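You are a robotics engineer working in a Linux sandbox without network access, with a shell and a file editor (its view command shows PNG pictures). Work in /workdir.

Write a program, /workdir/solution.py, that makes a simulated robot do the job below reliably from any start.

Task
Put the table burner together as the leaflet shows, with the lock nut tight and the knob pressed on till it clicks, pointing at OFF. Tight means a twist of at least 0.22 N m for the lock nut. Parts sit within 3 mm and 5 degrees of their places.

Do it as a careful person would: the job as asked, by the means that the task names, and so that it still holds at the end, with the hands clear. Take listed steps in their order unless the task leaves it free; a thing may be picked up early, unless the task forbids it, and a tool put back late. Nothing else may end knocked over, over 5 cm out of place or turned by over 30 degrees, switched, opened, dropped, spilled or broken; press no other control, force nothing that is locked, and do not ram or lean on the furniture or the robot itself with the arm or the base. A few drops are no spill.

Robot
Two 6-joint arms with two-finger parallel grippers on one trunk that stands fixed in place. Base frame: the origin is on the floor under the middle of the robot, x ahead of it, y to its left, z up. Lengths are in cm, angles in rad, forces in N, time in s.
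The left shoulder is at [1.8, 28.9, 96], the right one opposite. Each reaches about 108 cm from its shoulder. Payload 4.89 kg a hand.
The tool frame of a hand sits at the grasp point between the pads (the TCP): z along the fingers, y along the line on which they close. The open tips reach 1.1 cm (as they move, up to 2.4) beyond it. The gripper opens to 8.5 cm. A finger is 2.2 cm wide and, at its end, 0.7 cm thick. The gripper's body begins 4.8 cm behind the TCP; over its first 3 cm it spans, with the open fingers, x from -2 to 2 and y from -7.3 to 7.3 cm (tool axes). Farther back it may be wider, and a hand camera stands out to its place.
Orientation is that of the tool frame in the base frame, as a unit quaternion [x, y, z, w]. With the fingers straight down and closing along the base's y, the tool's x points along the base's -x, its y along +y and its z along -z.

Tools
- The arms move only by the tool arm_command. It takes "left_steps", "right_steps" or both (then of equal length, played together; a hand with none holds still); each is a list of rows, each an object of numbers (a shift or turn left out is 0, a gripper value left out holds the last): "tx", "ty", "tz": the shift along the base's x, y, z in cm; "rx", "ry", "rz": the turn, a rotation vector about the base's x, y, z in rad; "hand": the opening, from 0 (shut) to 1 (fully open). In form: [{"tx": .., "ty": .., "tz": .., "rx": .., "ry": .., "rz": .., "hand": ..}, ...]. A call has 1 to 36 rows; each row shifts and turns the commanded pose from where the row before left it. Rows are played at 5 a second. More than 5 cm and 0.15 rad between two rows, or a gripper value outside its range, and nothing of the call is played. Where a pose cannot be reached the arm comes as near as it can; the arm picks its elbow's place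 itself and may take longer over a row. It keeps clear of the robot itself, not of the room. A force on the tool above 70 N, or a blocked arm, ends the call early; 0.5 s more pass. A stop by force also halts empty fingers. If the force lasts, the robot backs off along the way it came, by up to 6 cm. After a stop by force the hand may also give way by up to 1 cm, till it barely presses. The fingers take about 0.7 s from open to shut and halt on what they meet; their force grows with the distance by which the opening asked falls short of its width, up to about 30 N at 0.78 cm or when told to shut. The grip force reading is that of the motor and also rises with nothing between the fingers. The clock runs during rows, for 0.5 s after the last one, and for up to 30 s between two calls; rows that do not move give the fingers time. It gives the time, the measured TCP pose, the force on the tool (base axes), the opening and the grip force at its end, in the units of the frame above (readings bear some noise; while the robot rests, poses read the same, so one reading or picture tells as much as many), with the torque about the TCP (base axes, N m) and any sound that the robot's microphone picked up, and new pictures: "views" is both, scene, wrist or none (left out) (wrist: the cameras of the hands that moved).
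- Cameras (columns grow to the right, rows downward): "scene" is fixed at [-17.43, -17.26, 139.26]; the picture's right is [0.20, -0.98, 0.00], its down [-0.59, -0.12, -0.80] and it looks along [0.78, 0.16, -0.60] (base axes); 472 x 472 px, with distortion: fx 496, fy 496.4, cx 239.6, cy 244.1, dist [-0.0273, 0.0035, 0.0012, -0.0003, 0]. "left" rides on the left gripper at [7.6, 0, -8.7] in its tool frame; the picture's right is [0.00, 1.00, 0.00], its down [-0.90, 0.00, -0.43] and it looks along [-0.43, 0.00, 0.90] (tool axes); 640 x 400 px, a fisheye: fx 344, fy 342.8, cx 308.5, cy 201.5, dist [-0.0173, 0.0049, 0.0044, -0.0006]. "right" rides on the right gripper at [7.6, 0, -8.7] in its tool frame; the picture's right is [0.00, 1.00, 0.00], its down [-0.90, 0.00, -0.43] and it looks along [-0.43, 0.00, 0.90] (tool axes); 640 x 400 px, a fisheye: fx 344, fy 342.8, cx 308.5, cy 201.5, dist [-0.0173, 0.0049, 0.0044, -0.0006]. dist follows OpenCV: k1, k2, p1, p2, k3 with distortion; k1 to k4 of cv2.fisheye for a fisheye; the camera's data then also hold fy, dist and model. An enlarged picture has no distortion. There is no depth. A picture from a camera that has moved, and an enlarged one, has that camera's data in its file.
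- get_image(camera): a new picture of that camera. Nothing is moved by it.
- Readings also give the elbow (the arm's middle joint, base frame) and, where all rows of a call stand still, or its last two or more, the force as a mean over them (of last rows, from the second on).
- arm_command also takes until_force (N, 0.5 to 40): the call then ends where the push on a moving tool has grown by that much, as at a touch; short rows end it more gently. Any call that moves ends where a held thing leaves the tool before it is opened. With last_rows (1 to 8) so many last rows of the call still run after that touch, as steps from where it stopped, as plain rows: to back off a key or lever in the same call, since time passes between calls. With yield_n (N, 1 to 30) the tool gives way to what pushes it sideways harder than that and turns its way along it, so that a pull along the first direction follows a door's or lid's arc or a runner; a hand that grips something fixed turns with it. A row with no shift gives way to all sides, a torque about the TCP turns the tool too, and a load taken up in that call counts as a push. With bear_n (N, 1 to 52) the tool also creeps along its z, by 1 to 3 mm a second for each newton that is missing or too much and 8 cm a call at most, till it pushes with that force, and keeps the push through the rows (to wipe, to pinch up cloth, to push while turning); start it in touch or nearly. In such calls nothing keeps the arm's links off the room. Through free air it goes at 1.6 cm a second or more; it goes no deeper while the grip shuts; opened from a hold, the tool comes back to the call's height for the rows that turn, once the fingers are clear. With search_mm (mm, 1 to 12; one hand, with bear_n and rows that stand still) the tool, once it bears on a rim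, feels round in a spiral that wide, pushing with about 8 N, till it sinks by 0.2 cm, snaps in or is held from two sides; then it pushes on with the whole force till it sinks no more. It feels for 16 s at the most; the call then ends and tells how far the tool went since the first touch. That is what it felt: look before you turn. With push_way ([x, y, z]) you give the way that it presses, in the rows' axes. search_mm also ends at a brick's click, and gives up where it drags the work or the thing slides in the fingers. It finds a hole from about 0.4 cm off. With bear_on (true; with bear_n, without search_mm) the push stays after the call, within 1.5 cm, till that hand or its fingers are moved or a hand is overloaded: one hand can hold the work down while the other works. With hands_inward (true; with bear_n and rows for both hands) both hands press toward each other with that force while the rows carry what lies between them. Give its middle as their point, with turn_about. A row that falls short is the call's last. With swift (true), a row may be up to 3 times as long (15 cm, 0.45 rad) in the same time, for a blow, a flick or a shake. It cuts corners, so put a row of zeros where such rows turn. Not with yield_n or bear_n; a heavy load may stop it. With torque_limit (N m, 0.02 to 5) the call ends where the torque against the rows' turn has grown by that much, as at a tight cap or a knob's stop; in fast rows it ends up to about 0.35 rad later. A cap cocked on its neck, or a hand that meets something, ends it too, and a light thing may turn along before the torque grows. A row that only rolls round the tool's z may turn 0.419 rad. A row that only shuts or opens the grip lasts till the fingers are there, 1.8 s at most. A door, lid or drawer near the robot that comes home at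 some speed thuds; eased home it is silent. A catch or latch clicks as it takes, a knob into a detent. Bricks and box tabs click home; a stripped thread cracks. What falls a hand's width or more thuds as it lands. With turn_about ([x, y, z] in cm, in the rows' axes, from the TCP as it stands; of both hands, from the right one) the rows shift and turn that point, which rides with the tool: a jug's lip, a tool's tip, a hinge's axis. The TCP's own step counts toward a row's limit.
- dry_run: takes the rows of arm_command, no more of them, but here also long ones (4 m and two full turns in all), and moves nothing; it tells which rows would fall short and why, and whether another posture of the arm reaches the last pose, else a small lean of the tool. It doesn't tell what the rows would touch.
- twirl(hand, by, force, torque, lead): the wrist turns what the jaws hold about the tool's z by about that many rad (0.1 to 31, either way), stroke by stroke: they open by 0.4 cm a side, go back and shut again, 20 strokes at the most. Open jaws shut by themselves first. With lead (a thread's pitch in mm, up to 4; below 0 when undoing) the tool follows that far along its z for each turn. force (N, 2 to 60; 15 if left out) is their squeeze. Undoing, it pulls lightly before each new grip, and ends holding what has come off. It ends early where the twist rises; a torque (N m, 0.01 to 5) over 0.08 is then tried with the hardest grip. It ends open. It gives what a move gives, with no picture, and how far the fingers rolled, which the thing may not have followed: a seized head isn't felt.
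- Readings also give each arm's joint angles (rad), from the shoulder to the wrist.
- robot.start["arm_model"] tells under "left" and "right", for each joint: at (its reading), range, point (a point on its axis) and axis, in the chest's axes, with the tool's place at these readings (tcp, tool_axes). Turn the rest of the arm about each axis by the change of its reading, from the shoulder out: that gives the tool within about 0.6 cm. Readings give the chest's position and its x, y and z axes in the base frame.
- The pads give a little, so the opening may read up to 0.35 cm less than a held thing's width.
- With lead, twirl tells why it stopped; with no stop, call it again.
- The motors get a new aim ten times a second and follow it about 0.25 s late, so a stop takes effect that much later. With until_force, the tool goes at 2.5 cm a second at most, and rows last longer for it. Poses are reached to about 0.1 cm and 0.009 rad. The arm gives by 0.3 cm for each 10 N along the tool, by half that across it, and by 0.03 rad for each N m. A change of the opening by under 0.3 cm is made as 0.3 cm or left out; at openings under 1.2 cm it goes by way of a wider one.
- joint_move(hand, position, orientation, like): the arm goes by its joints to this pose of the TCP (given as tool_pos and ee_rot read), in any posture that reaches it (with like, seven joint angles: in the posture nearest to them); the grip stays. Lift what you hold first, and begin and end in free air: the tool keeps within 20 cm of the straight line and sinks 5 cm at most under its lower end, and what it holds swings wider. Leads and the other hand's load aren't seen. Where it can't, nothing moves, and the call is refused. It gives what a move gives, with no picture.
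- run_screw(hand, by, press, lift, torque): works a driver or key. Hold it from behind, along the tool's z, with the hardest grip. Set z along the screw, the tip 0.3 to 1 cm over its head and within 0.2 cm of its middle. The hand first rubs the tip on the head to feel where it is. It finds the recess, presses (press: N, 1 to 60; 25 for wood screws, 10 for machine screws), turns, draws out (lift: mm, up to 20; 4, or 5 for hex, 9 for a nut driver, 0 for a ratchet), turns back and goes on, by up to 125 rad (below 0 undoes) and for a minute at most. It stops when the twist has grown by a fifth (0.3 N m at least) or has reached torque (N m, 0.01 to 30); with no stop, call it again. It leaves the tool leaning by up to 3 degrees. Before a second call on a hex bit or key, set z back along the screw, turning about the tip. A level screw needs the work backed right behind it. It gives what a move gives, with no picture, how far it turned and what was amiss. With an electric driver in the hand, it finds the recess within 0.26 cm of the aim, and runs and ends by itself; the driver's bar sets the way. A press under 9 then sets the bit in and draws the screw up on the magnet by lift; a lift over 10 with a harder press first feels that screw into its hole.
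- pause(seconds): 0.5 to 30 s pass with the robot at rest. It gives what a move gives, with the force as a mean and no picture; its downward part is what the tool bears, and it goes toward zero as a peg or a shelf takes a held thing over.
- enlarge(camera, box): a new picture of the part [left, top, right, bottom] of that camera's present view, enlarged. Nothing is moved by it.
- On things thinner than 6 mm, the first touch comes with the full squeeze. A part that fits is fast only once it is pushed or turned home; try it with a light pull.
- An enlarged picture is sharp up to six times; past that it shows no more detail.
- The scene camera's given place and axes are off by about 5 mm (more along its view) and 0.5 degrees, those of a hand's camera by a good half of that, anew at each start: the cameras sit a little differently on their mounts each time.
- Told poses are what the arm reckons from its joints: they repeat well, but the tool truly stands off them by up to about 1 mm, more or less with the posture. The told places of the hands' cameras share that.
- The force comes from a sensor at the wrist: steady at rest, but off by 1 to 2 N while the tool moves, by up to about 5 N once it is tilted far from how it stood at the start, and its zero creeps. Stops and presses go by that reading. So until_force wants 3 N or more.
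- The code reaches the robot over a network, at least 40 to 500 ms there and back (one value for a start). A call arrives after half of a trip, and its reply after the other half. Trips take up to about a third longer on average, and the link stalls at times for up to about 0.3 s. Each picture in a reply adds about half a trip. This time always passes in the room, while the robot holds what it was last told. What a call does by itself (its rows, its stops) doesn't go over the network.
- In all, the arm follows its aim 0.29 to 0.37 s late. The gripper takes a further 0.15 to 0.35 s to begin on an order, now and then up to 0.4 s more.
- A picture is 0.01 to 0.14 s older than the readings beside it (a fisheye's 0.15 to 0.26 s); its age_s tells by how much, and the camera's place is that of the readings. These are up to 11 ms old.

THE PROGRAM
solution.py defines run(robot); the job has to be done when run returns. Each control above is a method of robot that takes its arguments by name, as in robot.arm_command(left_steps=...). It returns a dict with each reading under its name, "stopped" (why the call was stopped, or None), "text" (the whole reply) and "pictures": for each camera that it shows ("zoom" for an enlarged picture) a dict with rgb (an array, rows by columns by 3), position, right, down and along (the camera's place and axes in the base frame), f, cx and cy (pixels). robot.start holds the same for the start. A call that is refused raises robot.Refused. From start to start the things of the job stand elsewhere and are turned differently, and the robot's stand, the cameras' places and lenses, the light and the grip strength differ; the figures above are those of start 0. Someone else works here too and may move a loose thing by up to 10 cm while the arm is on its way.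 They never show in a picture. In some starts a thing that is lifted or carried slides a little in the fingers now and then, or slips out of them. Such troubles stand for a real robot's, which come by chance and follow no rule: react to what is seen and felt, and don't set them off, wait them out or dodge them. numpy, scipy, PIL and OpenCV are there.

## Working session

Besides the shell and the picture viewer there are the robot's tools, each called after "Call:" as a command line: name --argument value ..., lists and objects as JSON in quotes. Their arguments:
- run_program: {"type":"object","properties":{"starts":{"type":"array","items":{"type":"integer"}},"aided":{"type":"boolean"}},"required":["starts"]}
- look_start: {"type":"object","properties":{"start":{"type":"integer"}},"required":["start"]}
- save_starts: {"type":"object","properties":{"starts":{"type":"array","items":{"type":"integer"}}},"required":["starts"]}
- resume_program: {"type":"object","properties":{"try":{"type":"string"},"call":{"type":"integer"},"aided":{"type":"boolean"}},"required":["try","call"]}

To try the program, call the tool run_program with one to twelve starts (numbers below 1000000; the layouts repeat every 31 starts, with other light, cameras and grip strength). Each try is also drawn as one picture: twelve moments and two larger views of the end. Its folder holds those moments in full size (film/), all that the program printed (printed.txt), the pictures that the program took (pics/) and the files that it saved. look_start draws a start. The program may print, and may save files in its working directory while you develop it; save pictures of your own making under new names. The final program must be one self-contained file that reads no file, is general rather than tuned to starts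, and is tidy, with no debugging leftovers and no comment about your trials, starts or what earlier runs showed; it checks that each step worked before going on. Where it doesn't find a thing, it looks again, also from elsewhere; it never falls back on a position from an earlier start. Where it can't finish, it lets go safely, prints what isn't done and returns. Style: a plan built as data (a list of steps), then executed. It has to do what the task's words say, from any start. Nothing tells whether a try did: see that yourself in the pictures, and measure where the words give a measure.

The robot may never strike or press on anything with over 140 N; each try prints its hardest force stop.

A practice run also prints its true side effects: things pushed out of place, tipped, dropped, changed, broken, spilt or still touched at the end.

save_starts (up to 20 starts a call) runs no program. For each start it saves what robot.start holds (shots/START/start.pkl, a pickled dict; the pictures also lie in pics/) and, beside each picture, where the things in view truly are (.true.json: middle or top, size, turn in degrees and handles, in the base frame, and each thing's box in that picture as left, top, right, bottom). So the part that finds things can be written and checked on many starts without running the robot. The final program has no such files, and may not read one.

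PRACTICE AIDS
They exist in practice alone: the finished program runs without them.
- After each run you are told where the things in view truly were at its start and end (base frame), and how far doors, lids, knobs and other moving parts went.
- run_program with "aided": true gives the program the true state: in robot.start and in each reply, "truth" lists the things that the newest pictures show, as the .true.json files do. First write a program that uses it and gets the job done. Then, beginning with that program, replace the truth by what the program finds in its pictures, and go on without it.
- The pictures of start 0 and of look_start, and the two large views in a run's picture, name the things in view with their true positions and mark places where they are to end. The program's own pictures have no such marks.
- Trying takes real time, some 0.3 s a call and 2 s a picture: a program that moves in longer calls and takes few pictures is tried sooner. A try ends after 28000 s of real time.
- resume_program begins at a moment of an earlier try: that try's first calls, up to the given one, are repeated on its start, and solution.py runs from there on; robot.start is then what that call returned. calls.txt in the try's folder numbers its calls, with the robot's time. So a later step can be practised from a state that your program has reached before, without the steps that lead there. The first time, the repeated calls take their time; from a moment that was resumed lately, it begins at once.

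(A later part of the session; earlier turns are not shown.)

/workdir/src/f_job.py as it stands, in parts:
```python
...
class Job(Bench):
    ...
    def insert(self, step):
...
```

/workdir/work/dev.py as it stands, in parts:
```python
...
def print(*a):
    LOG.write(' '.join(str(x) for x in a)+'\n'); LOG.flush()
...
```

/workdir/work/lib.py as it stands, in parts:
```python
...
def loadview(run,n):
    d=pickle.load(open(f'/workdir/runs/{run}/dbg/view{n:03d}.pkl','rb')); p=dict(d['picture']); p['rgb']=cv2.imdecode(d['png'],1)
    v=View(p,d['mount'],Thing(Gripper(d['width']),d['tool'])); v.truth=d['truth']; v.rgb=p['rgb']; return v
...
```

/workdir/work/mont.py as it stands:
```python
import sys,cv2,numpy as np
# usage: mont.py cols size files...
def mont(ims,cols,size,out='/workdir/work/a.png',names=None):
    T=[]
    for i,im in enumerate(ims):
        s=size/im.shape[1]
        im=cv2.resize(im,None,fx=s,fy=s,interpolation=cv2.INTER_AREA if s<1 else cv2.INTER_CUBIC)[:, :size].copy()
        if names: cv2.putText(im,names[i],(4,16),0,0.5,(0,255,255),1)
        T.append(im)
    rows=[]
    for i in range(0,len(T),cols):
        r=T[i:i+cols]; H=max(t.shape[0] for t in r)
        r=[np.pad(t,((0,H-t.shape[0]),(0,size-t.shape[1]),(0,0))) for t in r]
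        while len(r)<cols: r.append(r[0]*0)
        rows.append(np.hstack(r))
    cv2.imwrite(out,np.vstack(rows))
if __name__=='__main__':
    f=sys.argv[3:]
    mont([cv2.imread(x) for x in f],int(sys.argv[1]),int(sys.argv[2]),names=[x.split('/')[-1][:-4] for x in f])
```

```bash
cd /workdir && grep -n "STEP 7" -A62 runs/015_start17/log.txt | cut -c1-250 | grep -v "pan support"; grep -n "STEP 2" -A42 runs/015_start15/log.txt | cut -c1-250 | grep -v "pan support"
```

```text
215:[169 511s] ==== STEP 7 gas knob
216-[170 516s]     arm_command 10  [4.63] [40.18, -19.6, 81.72] F [0.5, -0.1, -0.2] M [0.0, 0.08, -0.01] w 4.62 0.10 
217-[171 516s] track gas knob at [ 42.03 -19.66  73.99] lean 0.0 head -0.3 change [ 1.87 -0.04  0.    0.    0.   -0.  ] match 0.02 colour 0.00 0.7s ('TRUE', [33.3, -18.9, 75.1], [74.0, 76.3], 4.0, 0)
218-[171 516s] TROUBLE it is not where it was
219-[172 518s]     arm_command 4   [40.14, -19.58, 84.68] F [-0.5, 0.3, -1.7] M [-0.05, -0.04, 0.0] w 4.62 0.10 
220-[173 522s]     arm_command 10  [8.53] [52.09, -6.07, 104.03] F [-0.4, -0.6, -0.6] M [0.08, -0.04, -0.02] w 8.53 0.00 
221-[174 522s] track body at [57.15 -6.35 80.01] lean 0.1 head 1.8 change [-0.05 -0.07  0.    0.   -0.   -0.03] match 0.89 colour 1.00 0.8s ('TRUE', [57.3, -7.4, 78.8], [74.0, 83.6], 2.0, 0)
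222-[175 526s]     arm_command 10  [8.53] [29.99, -7.01, 103.0] F [0.1, 0.3, -0.5] M [-0.04, 0.04, 0.02] w 8.53 0.00 
223-[176 526s] search block [([19.7, -35.7, 75.3], 0, 0.51), ([19.7, -34.6, 75.3], 0, 0.47), ([19.7, -32.7, 75.2], 0, 0.38)] 0.9s
224-[177 526s] track block at [ 18.61 -35.76  74.06] lean 0.0 head 0.0 change [ 0.03 -0.05 -0.01  0.    0.   -0.22] match 0.53 colour 0.00 0.6s 
225-[178 526s] track block at [ 18.64 -35.58  74.21] lean 0.0 head -0.0 change [ 0.05 -0.99  0.1   0.    0.   -0.3 ] match 0.53 colour 0.00 0.5s 
226-[178 526s] search gas knob [([52.6, 22.1, 75.2], 0, 0.63), ([72.3, -15.2, 75.2], 0, 0.0), ([72.0, 3.4, 75.2], 0, 0.0)] 0.5s
227-[179 534s]     arm_command 16  [8.53] [71.95, -6.01, 100.96] F [-0.4, 0.4, -0.9] M [-0.09, -0.04, -0.02] w 8.53 0.00 
228-[180 534s] search block [([90.7, -9.9, 75.2], 0, 0.92), ([90.7, -11.9, 75.2], 0, 0.76), ([90.7, -9.0, 75.2], 0, 0.75)] 1.4s
229-[181 534s] track block at [89.75 -9.87 73.99] lean 0.0 head 0.7 change [ 0.12  0.08  0.02  0.    0.   -0.02] match 0.90 colour 0.93 0.6s ('TRUE', [90.8, -9.8, 75.2], [74.0, 76.4], 1.0, 0)
230-[181 534s] search gas knob [([71.3, 19.2, 75.2], 0, 0.7), ([60.2, 21.1, 75.2], 0, 0.68), ([71.6, 20.2, 75.2], 0, 0.58)] 0.4s
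231-[182 534s] track gas knob at [70.86 19.29 74.11] lean 0.0 head 0.0 change [-0.42  0.1   0.07  0.    0.    0.  ] match 0.35 colour 0.72 0.7s ('TRUE', [33.3, -18.9, 75.1], [74.0, 76.3], 4.0, 0)
232-[183 534s] track gas knob at [60.36 21.34 74.06] lean 0.0 head 0.0 change [0.11 0.25 0.04 0.   0.   0.  ] match 0.38 colour 0.83 0.5s ('TRUE', [33.3, -18.9, 75.1], [74.0, 76.3], 4.0, 0)
233-[184 534s] track gas knob at [71.39 19.37 73.97] lean 0.0 head 0.0 change [-0.18 -0.82 -0.06  0.    0.    0.  ] match 0.33 colour 0.72 0.6s ('TRUE', [33.3, -18.9, 75.1], [74.0, 76.3], 4.0, 0)
234-[185 543s]     arm_command 10  [8.53] [69.98, -20.0, 102.02] F [0.6, 0.4, -1.8] M [-0.08, 0.14, 0.01] w 8.53 0.00 
235-[186 543s] search gas knob [([60.1, 24.7, 75.2], 0, 0.74), ([71.0, 20.3, 75.1], 0, 0.73), ([71.7, 21.9, 75.2], 0, 0.68)] 0.7s
236-[187 547s]     arm_command 13  [8.53] [42.03, -18.01, 101.99] F [0.1, -0.3, -1.4] M [0.01, 0.03, 0.0] w 8.53 0.10 
237-[188 547s] search gas knob [([61.9, 22.5, 75.2], 0, 0.72), ([51.4, 23.4, 75.2], 0, 0.67), ([51.9, 6.1, 75.2], 0, 0.0)] 1.0s
238-[189 553s]     arm_command 19  [8.53] [61.95, 4.04, 103.9] F [-0.3, -0.1, -0.5] M [-0.03, -0.05, -0.01] w 8.53 0.10 
239-[190 553s] search gas knob [([33.3, -18.9, 75.2], 0, 0.81), ([66.3, -17.6, 75.2], 0, 0.0), ([65.4, 0.1, 75.2], 0, 0.0)] 0.6s
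240-[191 558s]     arm_command 13  [8.53] [51.98, -6.06, 104.02] F [0.7, 0.7, -1.4] M [-0.11, 0.15, 0.01] w 8.53 0.10 
241-[192 558s] search gas knob [([62.7, 22.1, 75.2], 0, 0.71), ([61.5, 21.0, 75.2], 0, 0.68), ([72.8, 18.2, 75.1], 0, 0.61)] 0.7s
242-[193 562s]     arm_command 13  [8.53] [82.54, -9.74, 92.48] F [-1.2, -0.2, -0.5] M [-0.02, -0.15, 0.02] w 8.53 0.10 
247-[195 568s]     arm_command 13  [8.53] [52.06, -5.96, 104.02] F [0.2, -0.2, -1.4] M [0.01, 0.01, 0.0] w 8.53 0.00 
248-[196 568s] search gas knob [([56.1, -6.3, 86.6], 176, 0.83), ([56.9, -6.4, 86.2], 143, 0.83), ([55.5, -5.4, 87.6], 137, 0.63), ([55.7, -7.1, 87.7], 140, 0.56), ([70.0, 15.2, 76.4], 55, 0.41)] 17.4s
249-[197 568s] track gas knob at [55.25 -6.33 89.36] lean 178.6 head 96.0 change [ 0.21 -0.8  -1.62  2.14 -3.6   0.  ] match 0.63 colour 0.28 0.6s ('TRUE', [33.3, -18.9, 75.1], [74.0, 76.3], 4.0, 0)
250-[197 568s] track gas knob at [56.19 -6.35 87.05] lean 140.8 head 85.5 change [ 0.01 -0.05  0.03 -2.09  1.8   0.  ] match 0.64 colour 0.12 0.3s ('TRUE', [33.3, -18.9, 75.1], [74.0, 76.3], 4.0, 0)
251-[197 568s] track gas knob at [55.53 -6.4  88.3 ] lean 159.5 head 162.4 change [ -0.14  -0.22  -0.04  26.3  -16.58   0.  ] match 0.57 colour 0.06 0.3s ('TRUE', [33.3, -18.9, 75.1], [74.0, 76.3], 4.0, 0)
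252-[197 568s] track gas knob at [55.39 -6.37 88.7 ] lean 160.5 head 20.6 change [ 0.06  0.04 -0.1  25.06  6.53 -0.  ] match 0.59 colour 0.06 0.3s ('TRUE', [33.3, -18.9, 75.1], [74.0, 76.3], 4.0, 0)
253-[197 568s] track gas knob at [69.78 14.28 75.73] lean 55.2 head 167.2 change [ 0.  0.  0. -0. -0.  0.] match 0.00 colour 0.00 0.0s ('TRUE', [33.3, -18.9, 75.1], [74.0, 76.3], 4.0, 0)
254-[197 568s] TROUBLE it lies where the hand can't take it
255-[198 589s]     arm_command 4   [52.08, -5.98, 107.04] F [-0.5, 0.0, -1.1] M [-0.04, -0.03, -0.02] w 8.53 0.10 
256-[199 591s]     arm_command 7  [8.53] [52.01, -6.01, 103.98] F [0.4, 0.1, -0.2] M [-0.05, 0.08, 0.02] w 8.53 0.00 
257-[200 591s] track body at [57.11 -6.34 80.01] lean 0.1 head 1.8 change [-0.09 -0.06  0.    0.   -0.    0.  ] match 0.89 colour 1.00 0.9s ('TRUE', [57.3, -7.4, 78.8], [74.0, 83.6], 2.0, 0)
258-[201 596s]     arm_command 10  [8.53] [30.0, -7.04, 103.04] F [0.6, 0.6, -1.6] M [-0.08, 0.1, 0.01] w 8.53 0.10 
259-[202 596s] search block [([19.7, -35.7, 75.3], 0, 0.4), ([19.7, -32.0, 75.2], 0, 0.29), ([19.7, -32.7, 75.2], 0, 0.28)] 1.3s
260-[202 596s] search gas knob [([52.6, 22.1, 75.2], 0, 0.63), ([72.0, 3.4, 75.2], 0, 0.0), ([72.3, -14.9, 75.2], 0, 0.0)] 0.7s
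261-[203 602s]     arm_command 16  [8.53] [71.96, -5.94, 101.0] F [-0.5, -0.1, -1.4] M [-0.01, -0.05, -0.01] w 8.53 0.10 
262-[204 602s] search block [([90.7, -10.0, 75.2], 0, 0.93), ([90.7, -9.0, 75.2], 0, 0.75), ([90.7, -11.4, 75.2], 0, 0.75)] 1.3s
263-[205 602s] track block at [89.75 -9.91 73.96] lean 0.0 head 0.7 change [ 0.11  0.06 -0.02  0.    0.    0.04] match 0.90 colour 0.93 0.6s ('TRUE', [90.8, -9.8, 75.2], [74.0, 76.4], 1.0, 0)
264-[205 602s] search gas knob [([71.4, 19.2, 75.2], 0, 0.71), ([59.5, 21.3, 75.1], 0, 0.69), ([70.9, 18.3, 75.2], 0, 0.66)] 0.4s
265-[206 602s] track gas knob at [70.89 19.28 74.1 ] lean 0.0 head 0.0 change [-0.52  0.04  0.1   0.    0.    0.  ] match 0.35 colour 0.72 0.7s ('TRUE', [33.3, -18.9, 75.1], [74.0, 76.3], 4.0, 0)
266-[207 602s] track gas knob at [59.49 21.48 74.  ] lean 0.0 head 0.0 change [0.03 0.15 0.01 0.   0.   0.  ] match 0.42 colour 0.67 0.6s ('TRUE', [33.3, -18.9, 75.1], [74.0, 76.3], 4.0, 0)
267-[208 602s] track gas knob at [70.84 18.53 74.02] lean 0.0 head 0.0 change [-0.03  0.24  0.01  0.    0.    0.  ] match 0.31 colour 1.00 0.6s ('TRUE', [33.3, -18.9, 75.1], [74.0, 76.3], 4.0, 0)
268-[209 611s]     arm_command 10  [8.53] [69.94, -19.96, 102.03] F [0.2, 0.5, -1.1] M [-0.08, 0.07, -0.02] w 8.53 0.10 
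269-[210 611s] search gas knob [([60.1, 24.7, 75.2], 0, 0.75), ([71.0, 20.2, 75.1], 0, 0.73), ([71.8, 22.0, 75.2], 0, 0.65)] 0.8s
270-[211 616s]     arm_command 13  [8.53] [42.07, -17.99, 102.03] F [0.4, 0.1, -1.5] M [-0.02, 0.08, 0.02] w 8.53 0.00 
271-[212 616s] search gas knob [([63.6, 24.5, 75.2], 0, 0.78), ([61.9, 22.5, 75.2], 0, 0.7), ([51.5, 23.3, 75.2], 0, 0.68)] 1.0s
272-[213 622s]     arm_command 19  [8.53] [61.99, 4.07, 103.95] F [-0.6, 0.2, -1.3] M [-0.03, -0.09, 0.01] w 8.53 0.00 
273-[214 622s] search gas knob [([33.3, -18.9, 75.2], 0, 0.79), ([71.6, 17.1, 75.2], 0, 0.65), ([48.3, -0.5, 75.2], 0, 0.0)] 0.7s
274-[215 622s] track gas knob at [71.72 17.75 74.02] lean 0.0 head 0.0 change [ 0.1   0.66 -0.02  0.    0.    0.  ] match 0.31 colour 0.67 0.7s ('TRUE', [33.3, -18.9, 75.1], [74.0, 76.3], 4.0, 0)
275-[216 627s]     arm_command 13  [8.53] [52.06, -6.01, 104.07] F [-1.2, 0.3, -1.1] M [-0.06, -0.12, 0.02] w 8.53 0.10 
276-[217 627s] search gas knob [([72.7, 18.2, 75.2], 0, 0.72), ([61.5, 20.9, 75.1], 0, 0.69), ([62.7, 22.1, 75.2], 0, 0.68)] 0.8s
277-[218 632s]     arm_command 13  [8.53] [82.52, -9.81, 92.43] F [-0.4, 0.4, -0.4] M [-0.1, -0.04, 0.0] w 8.53 0.00 
92:[68 146s] ==== STEP 2 lock nut
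93-[69 151s]     arm_command 10  [4.57] [40.39, -13.15, 81.08] F [-0.2, 0.6, -1.1] M [-0.07, -0.01, 0.02] w 4.61 0.00 
94-[70 151s] track lock nut at [ 42.1  -13.29  73.88] lean 0.0 head 0.0 change [ 1.76 -0.15  0.    0.    0.    0.  ] match 0.01 colour 0.00 0.6s ('TRUE', [33.5, -16.1, 74.6], [74.0, 75.2], 9.0, 0)
95-[70 151s] TROUBLE it is not where it was
96-[71 154s]     arm_command 4   [40.39, -13.15, 84.03] F [0.2, 0.1, -1.1] M [-0.02, 0.04, 0.0] w 4.61 0.10 
97-[72 158s]     arm_command 10  [8.53] [52.01, -6.05, 104.02] F [0.3, 0.6, -0.8] M [-0.08, 0.04, 0.01] w 8.48 0.00 
98-[73 158s] track body at [56.43 -4.84 79.96] lean 0.1 head 3.3 change [-0.05 -0.03  0.   -0.   -0.   -0.02] match 0.92 colour 1.00 0.7s ('TRUE', [56.6, -6.1, 78.8], [74.0, 83.6], 4.0, 0)
99-[74 162s]     arm_command 10  [8.53] [30.0, -7.02, 102.98] F [-0.2, 1.0, -0.7] M [-0.13, -0.01, 0.01] w 8.48 0.10 
100-[75 162s] search block [([19.5, -35.6, 75.2], 0, 0.52), ([19.5, -32.6, 75.2], 0, 0.42), ([81.8, 26.7, 75.2], 0, 0.0)] 1.7s
101-[76 162s] track block at [ 18.48 -35.7   73.99] lean 0.0 head -0.3 change [ 0.03 -0.12 -0.04  0.    0.   -0.32] match 0.55 colour 0.00 0.4s 
102-[77 162s] track block at [ 18.49 -31.94  73.93] lean 0.0 head -0.3 change [ 0.05  0.67 -0.03  0.    0.   -0.05] match 0.43 colour 0.00 0.5s 
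103-[77 162s] search enamel ring [([78.4, -9.3, 74.7], 0, 0.85), ([65.4, -4.1, 74.7], 0, 0.0), ([63.6, -4.4, 74.7], 0, 0.0)] 0.7s
104-[77 162s] search large flame crown [([77.0, 5.4, 75.0], 0, 0.85), ([76.8, 5.3, 75.0], 0, 0.84), ([76.6, 7.3, 75.0], 0, 0.34)] 0.2s
105-[77 162s] search small enamel disc [([81.2, -22.3, 74.7], 0, 0.83), ([76.1, 19.4, 74.7], 0, 0.08), ([71.7, 4.6, 74.7], 0, 0.0)] 0.9s
106-[77 162s] search small flame crown [([81.0, 7.6, 75.0], 0, 0.59), ([78.0, 6.9, 74.9], 0, 0.48), ([78.9, 5.7, 75.0], 0, 0.46)] 0.2s
107-[77 162s] search gas knob [([40.4, -20.9, 75.1], 0, 0.82), ([79.0, -8.5, 75.1], 0, 0.68), ([71.7, -13.1, 75.1], 0, 0.0)] 0.5s
108-[78 162s] track gas knob at [ 40.55 -20.81  73.96] lean 0.0 head 0.0 change [ 0.1   0.09 -0.    0.    0.    0.  ] match 0.90 colour 1.00 0.6s ('TRUE', [40.6, -20.8, 75.1], [74.0, 76.3], 5.0, 0)
109-[78 162s] search lock nut [([78.5, -33.1, 74.6], 0, 0.03), ([62.7, 19.6, 74.6], 0, 0.0)] 0.2s
110-[79 174s]     arm_command 16  [8.53] [71.99, -6.05, 101.06] F [-0.9, 0.8, -1.3] M [-0.11, -0.12, 0.01] w 8.48 0.00 
111-[80 174s] search block [([90.5, -9.6, 75.1], 0, 0.91), ([90.4, -8.6, 75.1], 0, 0.73), ([90.6, -11.2, 75.2], 0, 0.7)] 1.5s
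112-[81 174s] track block at [89.56 -9.63 73.88] lean 0.0 head 4.1 change [ 0.15  0.05 -0.03  0.    0.    0.02] match 0.90 colour 0.93 0.5s ('TRUE', [90.7, -9.5, 75.2], [74.0, 76.4], 4.0, 0)
113-[81 174s] search enamel ring [([78.6, -9.0, 74.7], 0, 0.85), ([73.4, 19.9, 74.7], 0, 0.34)] 0.3s
114-[82 174s] track enamel ring at [78.64 -8.97 73.93] lean 0.0 head 0.0 change [ 0.07  0.06 -0.03  0.    0.    0.  ] match 0.89 colour 1.00 0.7s ('TRUE', [78.6, -9.0, 74.7], [74.0, 75.5], -6.0, 0)
115-[82 174s] search large flame crown [([77.0, 5.6, 74.9], 0, 0.88), ([77.0, 5.6, 74.9], 0, 0.88), ([77.0, 5.6, 74.9], 0, 0.88)] 0.3s
116-[83 174s] track large flame crown at [77.09  5.71 73.9 ] lean 0.0 head 0.0 change [0.06 0.07 0.03 0.   0.   0.  ] match 0.89 colour 1.00 0.7s ('TRUE', [77.0, 5.7, 75.0], [74.0, 76.1], -1.0, 0)
117-[83 174s] search small enamel disc [([81.5, -22.2, 74.7], 0, 0.86), ([72.6, 19.6, 74.8], 0, 0.7), ([62.0, 21.4, 74.7], 0, 0.69)] 0.5s
118-[84 174s] track small enamel disc at [ 81.56 -22.07  73.94] lean 0.0 head 0.0 change [ 0.09  0.09 -0.02  0.    0.    0.  ] match 0.80 colour 1.00 0.6s ('TRUE', [81.6, -22.0, 74.7], [74.0, 75.5], 3.0, 0)
119-[84 174s] search small flame crown [([99.7, -4.8, 75.0], 0, 0.73), ([100.8, -4.6, 75.0], 0, 0.6), ([74.2, -19.4, 75.0], 0, 0.5)] 0.3s
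120-[85 174s] track small flame crown at [ 74.65 -19.94  73.91] lean 0.0 head 0.0 change [ 0.42 -0.56 -0.07  0.    0.    0.  ] match 0.93 colour 0.67 0.8s ('TRUE', [74.7, -19.9, 75.0], [74.0, 76.0], -29.0, 0)
121-[85 174s] search lock nut [([100.9, -16.2, 74.5], 0, 0.63), ([102.1, -21.0, 74.6], 0, 0.59), ([101.8, -19.8, 74.6], 0, 0.52)] 0.3s
122-[86 186s]     arm_command 10  [8.53] [70.0, -19.94, 101.98] F [-0.1, 1.5, -0.3] M [-0.2, -0.01, 0.01] w 8.48 0.00 
123-[87 186s] search lock nut [([100.1, -17.9, 74.6], 0, 0.65), ([102.1, -19.8, 74.6], 0, 0.62), ([101.9, -18.0, 74.5], 0, 0.61)] 0.4s
124-[88 191s]     arm_command 13  [8.53] [41.98, -18.03, 101.97] F [1.1, 1.0, -1.8] M [-0.12, 0.15, 0.01] w 8.48 0.00 
125-[89 191s] search lock nut [([102.7, -19.2, 74.6], 0, 0.75), ([100.0, -20.8, 74.6], 0, 0.7), ([102.6, -16.9, 74.6], 0, 0.68)] 0.4s
126-[90 196s]     arm_command 19  [8.53] [61.97, 4.04, 104.03] F [-1.5, 0.3, -1.1] M [-0.03, -0.22, 0.0] w 8.48 0.10 
127-[91 196s] search lock nut [([33.4, -15.9, 74.6], 0, 0.8), ([100.0, -18.0, 74.6], 0, 0.73), ([101.8, -19.0, 74.6], 0, 0.61)] 0.5s
128-[92 201s]     arm_command 13  [8.53] [51.97, -6.02, 104.11] F [0.4, 0.8, -1.1] M [-0.1, 0.07, 0.01] w 8.48 0.00 
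129-[93 201s] search lock nut [([102.1, -21.1, 74.6], 0, 0.67), ([101.8, -16.0, 74.6], 0, 0.67), ([100.0, -21.1, 74.6], 0, 0.65)] 0.5s
130-[94 205s]     arm_command 13  [8.53] [82.29, -9.53, 92.34] F [0.2, 0.3, -1.1] M [-0.03, -0.01, -0.01] w 8.48 0.00 
```

```bash
cd /workdir/work && cat > t_v.py <<'E'
import sys; sys.path.insert(0,'/workdir/work')
from lib import *
ims=[];names=[]
for a in sys.argv[2:]:
    run,ns=a.split(':')
    for n in ns.split(','):
        v=loadview(run,int(n)); ims.append(v.rgb[...,::-1]); names.append(run+':'+n)
mont(ims,int(sys.argv[1]),640,names=names)
E
python3 t_v.py 2 015_start17:176,188,190,192 015_start15:75,89
```

```text
(no output)
```

View /workdir/work/a.png

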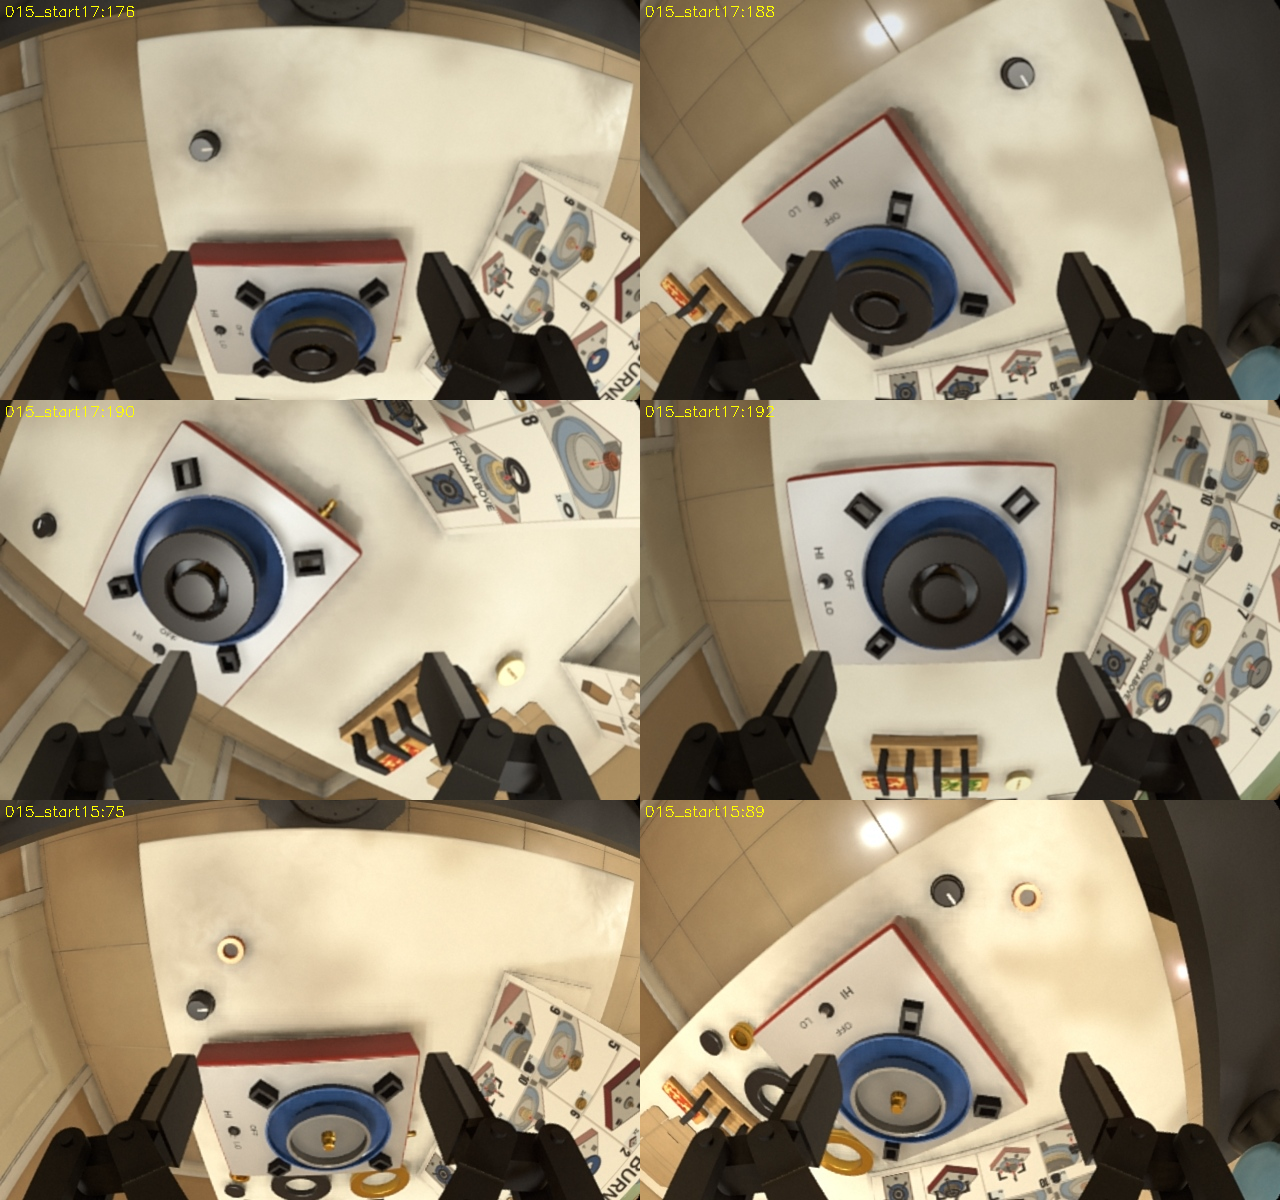

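```bash
cd /workdir && python3 - <<'E'
import glob,re,collections
G=collections.defaultdict(list); C=collections.defaultdict(list)
for d in sorted(glob.glob('runs/015_*')):
    st=None;first=True
    for l in open(d+'/log.txt'):
        if '==== STEP' in l: st=int(l.split('STEP ')[1].split()[0]); first=True
        elif '] gap' in l and first: G[st].append(l.split()[-1]); first=False
        elif '] confirm' in l: C[st].append(l.split()[-1])
for k in sorted(G): print(k,' '.join(G[k]),'|',' '.join(C[k]))
E
grep -n "met something on its way" -B12 -A14 runs/015_start12/log.txt | cut -c1-260; grep -n "did not close" -B7 -A3 runs/015_start16/log.txt | cut -c1-260
```

```text
0 -0.04 -0.01 0.00 -0.01 -0.00 0.03 0.04 -0.03 0.06 -0.05 0.06 | 0.94 0.97 0.97 0.97 0.95 0.97 0.97 0.97 0.96 0.97 0.98 0.97 0.96
1 -0.02 -0.03 0.00 -0.00 -0.05 -0.01 -0.02 -0.00 -0.03 -0.01 0.03 -0.05 | 0.88 0.90 0.92 0.91 0.91 0.91 0.91 0.90 0.91 0.92 0.91 0.92
2 0.90 0.87 0.84 0.94 0.81 0.88 0.88 0.88 0.89 0.87 0.89 0.88 | 0.85 0.85 0.84 0.86 0.85 0.87 0.86 0.85 0.85 0.85 0.85 0.87
3 0.00 -0.02 0.01 0.01 -0.00 0.01 -0.05 0.01 0.01 0.04 -0.01 | 0.91 0.93 0.96 0.95 0.95 0.94 0.94 0.94 0.96 0.94 0.95
4 -0.04 0.01 0.05 0.03 0.03 -0.02 -0.03 0.03 -0.01 -0.02 -0.04 | 0.76 0.80 0.77 0.81 0.77 0.75 0.77 0.73 0.77 0.77 0.80
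5 0.45 0.00 0.41 0.02 0.03 -0.01 -0.01 -0.01 0.05 0.02 0.41 | 0.88 0.92 0.93 0.94 0.92 0.91 0.91 0.91 0.94 0.92 0.93
6 0.29 0.37 0.34 0.34 0.40 0.33 0.33 0.30 0.43 0.39 0.33 | 0.80 0.84 0.85 0.86 0.86 0.85 0.85 0.83 0.85 0.85 0.87
7 0.11 0.94 1.03 0.15 1.05 0.13 0.59 0.14 0.09 0.15 | 0.90 0.92 0.92 0.94 0.93 0.93 0.93 0.93 0.93 0.91
8 0.06 1.53 1.61 -0.08 1.48 1.60 1.55 1.70 1.77 -0.07 | 0.88 0.85 0.93 0.93 0.91 0.90 0.92 0.93 0.92 0.86
9 1.58 -0.05 -0.03 -0.05 0.55 1.70 0.85 1.67 1.71 0.12 | 0.81 0.88 0.86 0.85 0.86 0.81 0.78 0.86 0.87 0.82
10 1.60 1.55 0.41 1.54 1.62 1.65 1.66 1.74 1.70 1.55 | 0.80 0.83 0.81 0.84 0.79 0.80 0.79 0.81 0.80 0.79
11 1.71 -0.07 1.68 0.32 -0.04 1.68 -0.00 0.85 -0.06 1.57 | 0.84 0.87 0.87 0.89 0.90 0.89 0.88 0.87 0.84 0.82
92-[58 107s] track drip dish at [35.62 -0.37 74.04] lean 0.0 head 0.0 change [-0.04 -0.02  0.02  0.    0.    0.  ] match 0.95 colour 1.00 0.7s ('TRUE', [35.5, -0.4, 74.7], [74.0, 75.4], -7.0, 0)
93-[59 110s]     arm_command 3   [35.64, -8.49, 79.15] F [0.0, 0.0, 0.4] M [0.0, 0.02, 0.03] w 1.68 0.10 
94-[60 111s]     arm_command 6 {'until_force': 5.0}  [35.61, -8.51, 77.14] F [-0.1, -0.2, 0.2] M [0.01, -0.01, 0.03] w 1.68 0.10 
95-[61 113s]     arm_command 2  [0.0] [35.61, -8.51, 77.14] F [-0.3, -0.1, -0.1] M [-0.03, 0.01, 0.06] w 0.29 24.20 
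96-[62 115s]     arm_command 7   [35.64, -8.57, 80.11] F [-0.5, -0.1, -2.0] M [-0.14, -0.05, -0.01] w 0.36 24.60 
97-[63 115s] track drip dish at [35.6  -0.45 77.16] lean 1.1 head 0.4 change [-0.07 -0.01  0.17  1.06 -0.2   0.4 ] match 0.32 colour 0.69 0.6s ('TRUE', [35.8, -0.7, 76.3], [74.1, 78.6], -9.0, 9)
98-[63 115s] track drip dish at [35.85 -0.81 75.63] lean 9.0 head -0.5 change [ 0.17 -0.37 -1.36 -8.88 -0.24 -0.53] match 0.87 colour 0.92 0.5s ('TRUE', [35.8, -0.7, 76.3], [74.1, 78.6], -9.0, 9)
99-[64 121s]     arm_command 16   [57.19, -14.46, 90.4] F [-0.9, 0.7, -0.9] M [-0.27, -0.12, -0.02] w 0.43 26.20 
100-[65 121s] track body at [57.25 -6.19 80.04] lean 0.1 head -3.7 change [-0.03 -0.07 -0.    0.   -0.   -0.07] match 0.70 colour 0.71 0.7s ('TRUE', [57.1, -7.4, 78.8], [74.0, 83.6], -4.0, 0)
101-[66 121s] track drip dish at [57.32 -6.08 87.36] lean 1.1 head -0.3 change [-0.09  0.    0.14  0.91 -0.1   0.47] match 0.35 colour 0.46 0.7s ('TRUE', [57.3, -6.5, 85.9], [82.8, 89.0], -9.0, 15)
102-[66 121s] track drip dish at [57.38 -6.71 85.27] lean 14.5 head -0.7 change [ -0.03  -0.64  -1.94 -14.7    0.02   0.12] match 0.88 colour 0.92 0.5s ('TRUE', [57.3, -6.5, 85.9], [82.8, 89.0], -9.0, 15)
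103-[67 125s]     arm_command 7 {'until_force': 5.0}  [57.13, -14.91, 87.51] F [-0.7, 0.1, 1.5] M [-0.14, -0.07, -0.04] w 0.00 23.40 stopped in row 7 (right hand): the held thing left the tool; the commanded pose is now the measured one
104:[67 125s] TROUBLE it met something on its way down
105-[68 126s]     arm_command 4   [57.05, -16.16, 90.29] F [-1.0, 0.8, 0.8] M [-0.18, -0.12, -0.06] w 0.00 22.80 
106-[69 129s]     arm_command 7  [8.53] [54.61, -6.13, 93.7] F [-0.4, -0.3, 0.3] M [0.04, -0.07, -0.02] w 8.52 0.20 
107-[70 129s] track drip dish at [57.31 -6.08 80.05] lean 0.1 head -3.6 change [0.02 0.05 0.01 0.07 0.03 0.  ] match 0.97 colour 1.00 0.7s ('TRUE', [57.2, -6.1, 80.7], [80.0, 81.4], -9.0, 0)
108-[70 129s] confirm drip dish [0.02 0.05 0.01 0.07 0.03 0.  ] 0.97
109-[71 132s]     arm_command 7  [8.53] [54.61, -6.13, 93.71] F [-0.8, -0.1, -0.1] M [0.02, -0.11, -0.01] w 8.52 0.10 
110-[72 132s] track drip dish at [57.3  -6.07 80.04] lean 0.1 head -3.6 change [ 0.01  0.05 -0.    0.03  0.02  0.  ] match 0.97 colour 1.00 0.7s ('TRUE', [57.2, -6.1, 80.7], [80.0, 81.4], -9.0, 0)
111-[72 132s] confirm drip dish [ 0.01  0.05 -0.    0.03  0.02  0.  ] 0.97
112-[72 132s] ==== STEP 1 burner base
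113-[73 137s]     arm_command 13  [1.95] [29.45, -10.34, 81.79] F [0.1, 0.0, 0.1] M [-0.01, 0.03, 0.01] w 1.88 0.10 
114-[74 137s] track burner base at [ 29.47 -15.5   74.01] lean 0.0 head 0.0 change [-0.03 -0.03  0.03  0.    0.    0.  ] match 0.88 colour 1.00 0.9s ('TRUE', [29.4, -15.5, 75.0], [74.0, 76.0], 4.0, 0)
115-[75 140s]     arm_command 3   [29.43, -10.41, 79.29] F [-0.7, 0.2, 0.3] M [-0.06, -0.09, 0.02] w 1.88 0.00 
116-[76 142s]     arm_command 5 {'until_force': 5.0}  [29.52, -10.31, 77.32] F [-0.9, 0.2, 0.2] M [-0.05, -0.12, 0.01] w 1.88 0.00 
117-[77 143s]     arm_command 2  [0.0] [29.52, -10.31, 77.32] F [-0.9, -0.2, 1.1] M [-0.04, 0.02, 0.0] w 0.60 28.00 
118-[78 145s]     arm_command 7   [29.5, -10.33, 80.35] F [-0.5, 0.7, -2.3] M [-0.03, -0.04, 0.01] w 0.60 27.90 
217-[171 522s] ==== STEP 7 gas knob
218-[172 528s]     arm_command 13  [4.63] [40.48, -22.1, 81.77] F [0.5, -0.3, 0.4] M [0.03, 0.09, 0.02] w 4.64 0.00 
219-[173 528s] track gas knob at [ 40.47 -22.11  74.  ] lean 0.0 head 16.1 change [ 0.05  0.01  0.04  0.    0.   -0.  ] match 0.92 colour 0.89 0.7s ('TRUE', [40.4, -22.1, 75.1], [74.0, 76.3], 16.0, 0)
220-[174 530s]     arm_command 3   [40.35, -22.15, 79.2] F [0.2, -0.1, 0.5] M [0.01, 0.05, 0.03] w 4.64 0.10 
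221-[175 532s]     arm_command 5 {'until_force': 5.0}  [40.52, -22.07, 77.24] F [0.7, -0.4, 0.6] M [0.04, 0.09, 0.02] w 4.64 0.10 
222-[176 534s]     arm_command 2  [0.0] [40.52, -22.07, 77.24] F [0.5, -0.3, 0.6] M [0.03, 0.07, 0.02] w 0.00 27.60 
223-[177 536s]     arm_command 2  [4.63] [40.52, -22.07, 77.24] F [0.4, -0.5, 0.8] M [0.06, 0.06, 0.02] w 4.67 0.00 
224:[177 536s] TROUBLE the fingers did not close on it as they should
225-[178 538s]     arm_command 4   [40.53, -22.07, 80.23] F [0.2, -0.2, -0.2] M [0.01, 0.03, 0.01] w 4.67 0.20 
226-[179 541s]     arm_command 13  [8.53] [52.0, -5.98, 104.04] F [0.4, -0.2, -0.4] M [0.02, 0.06, 0.01] w 8.51 0.10 
227-[180 541s] track body at [57.9  -3.89 79.99] lean 0.0 head 0.8 change [-0.07 -0.06  0.   -0.   -0.   -0.01] match 0.90 colour 1.00 0.7s ('TRUE', [58.0, -5.0, 78.8], [74.0, 83.6], 1.0, 0)
```

```bash
cd /workdir && python3 - <<'E'
import glob,re,collections,numpy as np
R=collections.defaultdict(list)
for d in sorted(glob.glob('runs/015_*')):
    st=None;t0=0
    for l in open(d+'/log.txt'):
        m=re.match(r'\[\d+ (\d+)s\]',l); t=int(m[1]) if m else t0
        if '==== STEP' in l: st=int(l.split('STEP ')[1].split()[0])
        elif 'first touch' in l:
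            v=np.array(eval(l.split('first touch: ')[1].split(']')[0]+']'))
            a=np.radians({8:-45,9:45,10:-135,11:135}.get(st,0)); c,s=np.cos(a),np.sin(a)
            R[st].append(f"({c*v[0]+s*v[1]:+.2f},{-s*v[0]+c*v[1]:+.2f},{t-t0}s)")
        t0=t
for k in sorted(R): print(k,' '.join(R[k]))
E
grep -h "first touch" runs/015_start10/log.txt | cut -c1-500 | head -3; grep -h "left the tool" -B3 runs/015_start{9,10,13,14}/log.txt | grep -v TROUBLE | cut -c1-200
```

```text
5 (+0.15,+0.12,6s) (+0.08,+0.11,6s) (+0.11,+0.17,6s)
7 (-0.03,-0.07,7s) (-0.07,-0.10,6s) (+0.06,+0.07,7s)
8 (+0.13,+0.16,10s) (+0.07,-0.08,4s) (+0.24,+0.10,10s) (-0.01,+0.01,5s) (+0.22,-0.02,18s) (+0.21,+0.03,6s) (+0.13,-0.04,4s)
9 (+0.21,+0.15,9s) (+0.18,-0.08,5s) (+0.18,+0.18,18s) (+0.35,-0.03,10s) (+0.21,+0.01,6s)
10 (-0.00,-0.01,4s) (+0.01,+0.24,18s) (+0.35,+0.02,8s) (-0.00,-0.04,4s) (+0.03,-0.01,5s) (-0.07,-0.25,19s) (+0.10,-0.06,4s) (+0.04,-0.01,4s) (+0.16,+0.16,10s)
11 (+0.23,+0.06,8s) (+0.19,-0.36,19s) (+0.22,+0.15,8s) (+0.30,+0.00,11s) (+0.26,-0.33,20s)
[158 491s]     arm_command 2 {'bear_n': 10, 'search_mm': 4, 'push_way': [0, 0, -1]}  [56.96, -7.48, 85.58] F [-0.1, -0.4, -1.3] M [-0.19, -0.09, -0.01] w 2.12 26.70 the right tool went since the first touch: [0.15, 0.12, -0.02] | stopped in row 2 (right hand): it sank and bears again, or is held from two sides; the commanded pose is now the measured one
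[253 680s]     arm_command 2 {'bear_n': 10, 'search_mm': 4, 'push_way': [0, 0, -1]}  [49.6, -10.4, 87.34] F [0.3, 0.4, 2.4] M [-0.17, -0.05, 0.0] w 1.20 26.40 the right tool went since the first touch: [0.04, 0.25, -0.04] | stopped in row 2 (right hand): it sank and bears again, or is held from two sides; the commanded pose is now the measured one
[273 718s]     arm_command 2 {'bear_n': 10, 'search_mm': 4, 'push_way': [0, 0, -1]}  [63.93, 4.35, 87.3] F [-0.4, -0.2, 1.1] M [0.06, -0.08, 0.02] w 1.20 27.20 the right tool went since the first touch: [-0.01, 0.01, -1.65] | stopped in row 2 (right hand): it sank and bears again, or is held from two sides; the commanded pose is now the measured one
[136 490s]     arm_command 3   [79.58, -0.55, 79.51] F [-0.5, -0.2, 0.0] M [0.01, -0.07, 0.02] w 3.46 0.00 
[137 492s]     arm_command 5 {'until_force': 5.0}  [79.6, -0.46, 77.57] F [0.0, -0.3, 0.1] M [0.02, 0.01, 0.03] w 3.46 0.10 
[138 494s]     arm_command 2  [0.0] [79.6, -0.47, 77.6] F [0.3, -0.1, -0.2] M [-0.15, -0.07, 0.02] w 2.13 40.50 
[139 497s]     arm_command 7   [79.59, -0.47, 80.64] F [-0.4, 0.2, -0.5] M [-0.04, -0.06, 0.01] w 0.00 33.30 stopped in row 7 (right hand): the held thing left the tool; the commanded pose is now the 
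--
[97 376s]     arm_command 3   [73.06, -17.81, 79.1] F [-0.3, -0.3, 0.8] M [0.04, -0.04, 0.01] w 5.24 0.00 
[98 377s]     arm_command 6 {'until_force': 5.0}  [73.07, -17.81, 77.12] F [-0.5, -0.2, 0.7] M [0.01, -0.08, 0.02] w 5.24 0.10 
[99 379s]     arm_command 2  [0.0] [73.07, -17.8, 77.13] F [-0.5, -0.2, 0.4] M [0.03, -0.08, 0.01] w 3.80 26.50 
[100 380s]     arm_command 7   [73.08, -17.8, 80.03] F [-0.5, 0.2, 0.7] M [-0.03, -0.09, -0.02] w 0.00 19.30 stopped in row 5 (right hand): the held thing left the tool; the commanded pose is now the 
--
[167 509s]     arm_command 2  [0.0] [76.84, -3.09, 77.26] F [-1.3, -0.1, 1.4] M [-0.02, -0.13, -0.02] w 2.84 26.80 
[168 511s]     arm_command 7   [76.85, -3.06, 80.2] F [-0.2, -0.4, -1.5] M [0.16, -0.04, 0.0] w 2.84 26.70 
[169 511s] track enamel ring at [76.81 -7.38 76.99] lean 0.3 head -0.3 change [-0.05 -0.07 -0.03 -0.08 -0.05 -0.34] match 0.84 colour 0.83 1.0s ('TRUE', [76.9, -7.4, 77.7], [76.9, 78.5], 0.0, 0)
[170 515s]     arm_command 15   [62.93, -0.07, 91.24] F [-0.3, -0.4, 0.4] M [0.02, -0.07, 0.01] w 0.00 19.70 stopped in row 10 (right hand): the held thing left the tool; the commanded pose is now the
--
[76 160s]     arm_command 2  [0.0] [28.45, -11.05, 77.26] F [-0.1, -0.4, 0.2] M [0.01, 0.0, 0.0] w 0.57 43.60 
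[77 162s]     arm_command 7   [28.46, -11.07, 80.27] F [0.3, 0.3, -2.1] M [0.04, 0.05, 0.0] w 0.57 43.40 
[78 162s] track burner base at [ 28.41 -16.22  76.98] lean 0.1 head -0.0 change [ 0.    0.03  0.02 -0.07 -0.04 -0.01] match 0.85 colour 0.92 0.9s ('TRUE', [28.4, -16.1, 78.0], [77.0, 79.0], -8.0, 0)
[79 165s]     arm_command 18   [29.55, -10.56, 87.1] F [-0.1, -0.1, -0.2] M [-0.03, 0.0, 0.0] w 0.00 36.00 stopped in row 4 (right hand): the held thing left the tool; the commanded pose is now the me
--
[133 458s]     arm_command 2  [0.0] [72.37, -21.95, 77.02] F [-0.2, 0.7, 0.6] M [-0.08, -0.05, 0.03] w 3.72 44.60 
[134 461s]     arm_command 7   [72.38, -21.94, 80.07] F [0.0, 0.4, -2.0] M [-0.04, 0.0, -0.01] w 3.72 44.40 
[135 461s] track small flame crown at [ 72.33 -21.99  77.  ] lean 0.1 head -0.0 change [-0.03 -0.02 -0.03  0.03  0.04 -0.  ] match 0.94 colour 1.00 0.6s ('TRUE', [72.3, -21.9, 78.0], [77.0, 79.0], 11.
[136 464s]     arm_command 14   [66.91, -15.81, 86.2] F [0.1, 0.2, 0.0] M [-0.02, 0.01, 0.0] w 1.47 1.40 heard: thud | stopped in row 6 (right hand): the held thing left the tool; the commanded pose i
--
[70 147s]     arm_command 3   [31.48, -5.27, 79.29] F [0.2, 0.1, 0.1] M [0.0, 0.02, 0.0] w 1.93 0.10 
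[71 149s]     arm_command 6 {'until_force': 5.0}  [31.36, -5.29, 77.25] F [0.3, 0.3, 0.4] M [-0.06, 0.05, 0.01] w 1.93 0.10 
[72 151s]     arm_command 2  [0.0] [31.36, -5.29, 77.26] F [0.2, -0.3, 0.1] M [-0.08, 0.04, -0.04] w 0.60 31.00 
[73 153s]     arm_command 7   [31.36, -5.21, 80.23] F [-0.3, -0.3, -0.1] M [0.05, -0.04, -0.02] w 0.00 25.60 stopped in row 6 (right hand): the held thing left the tool; the commanded pose is now the 
```

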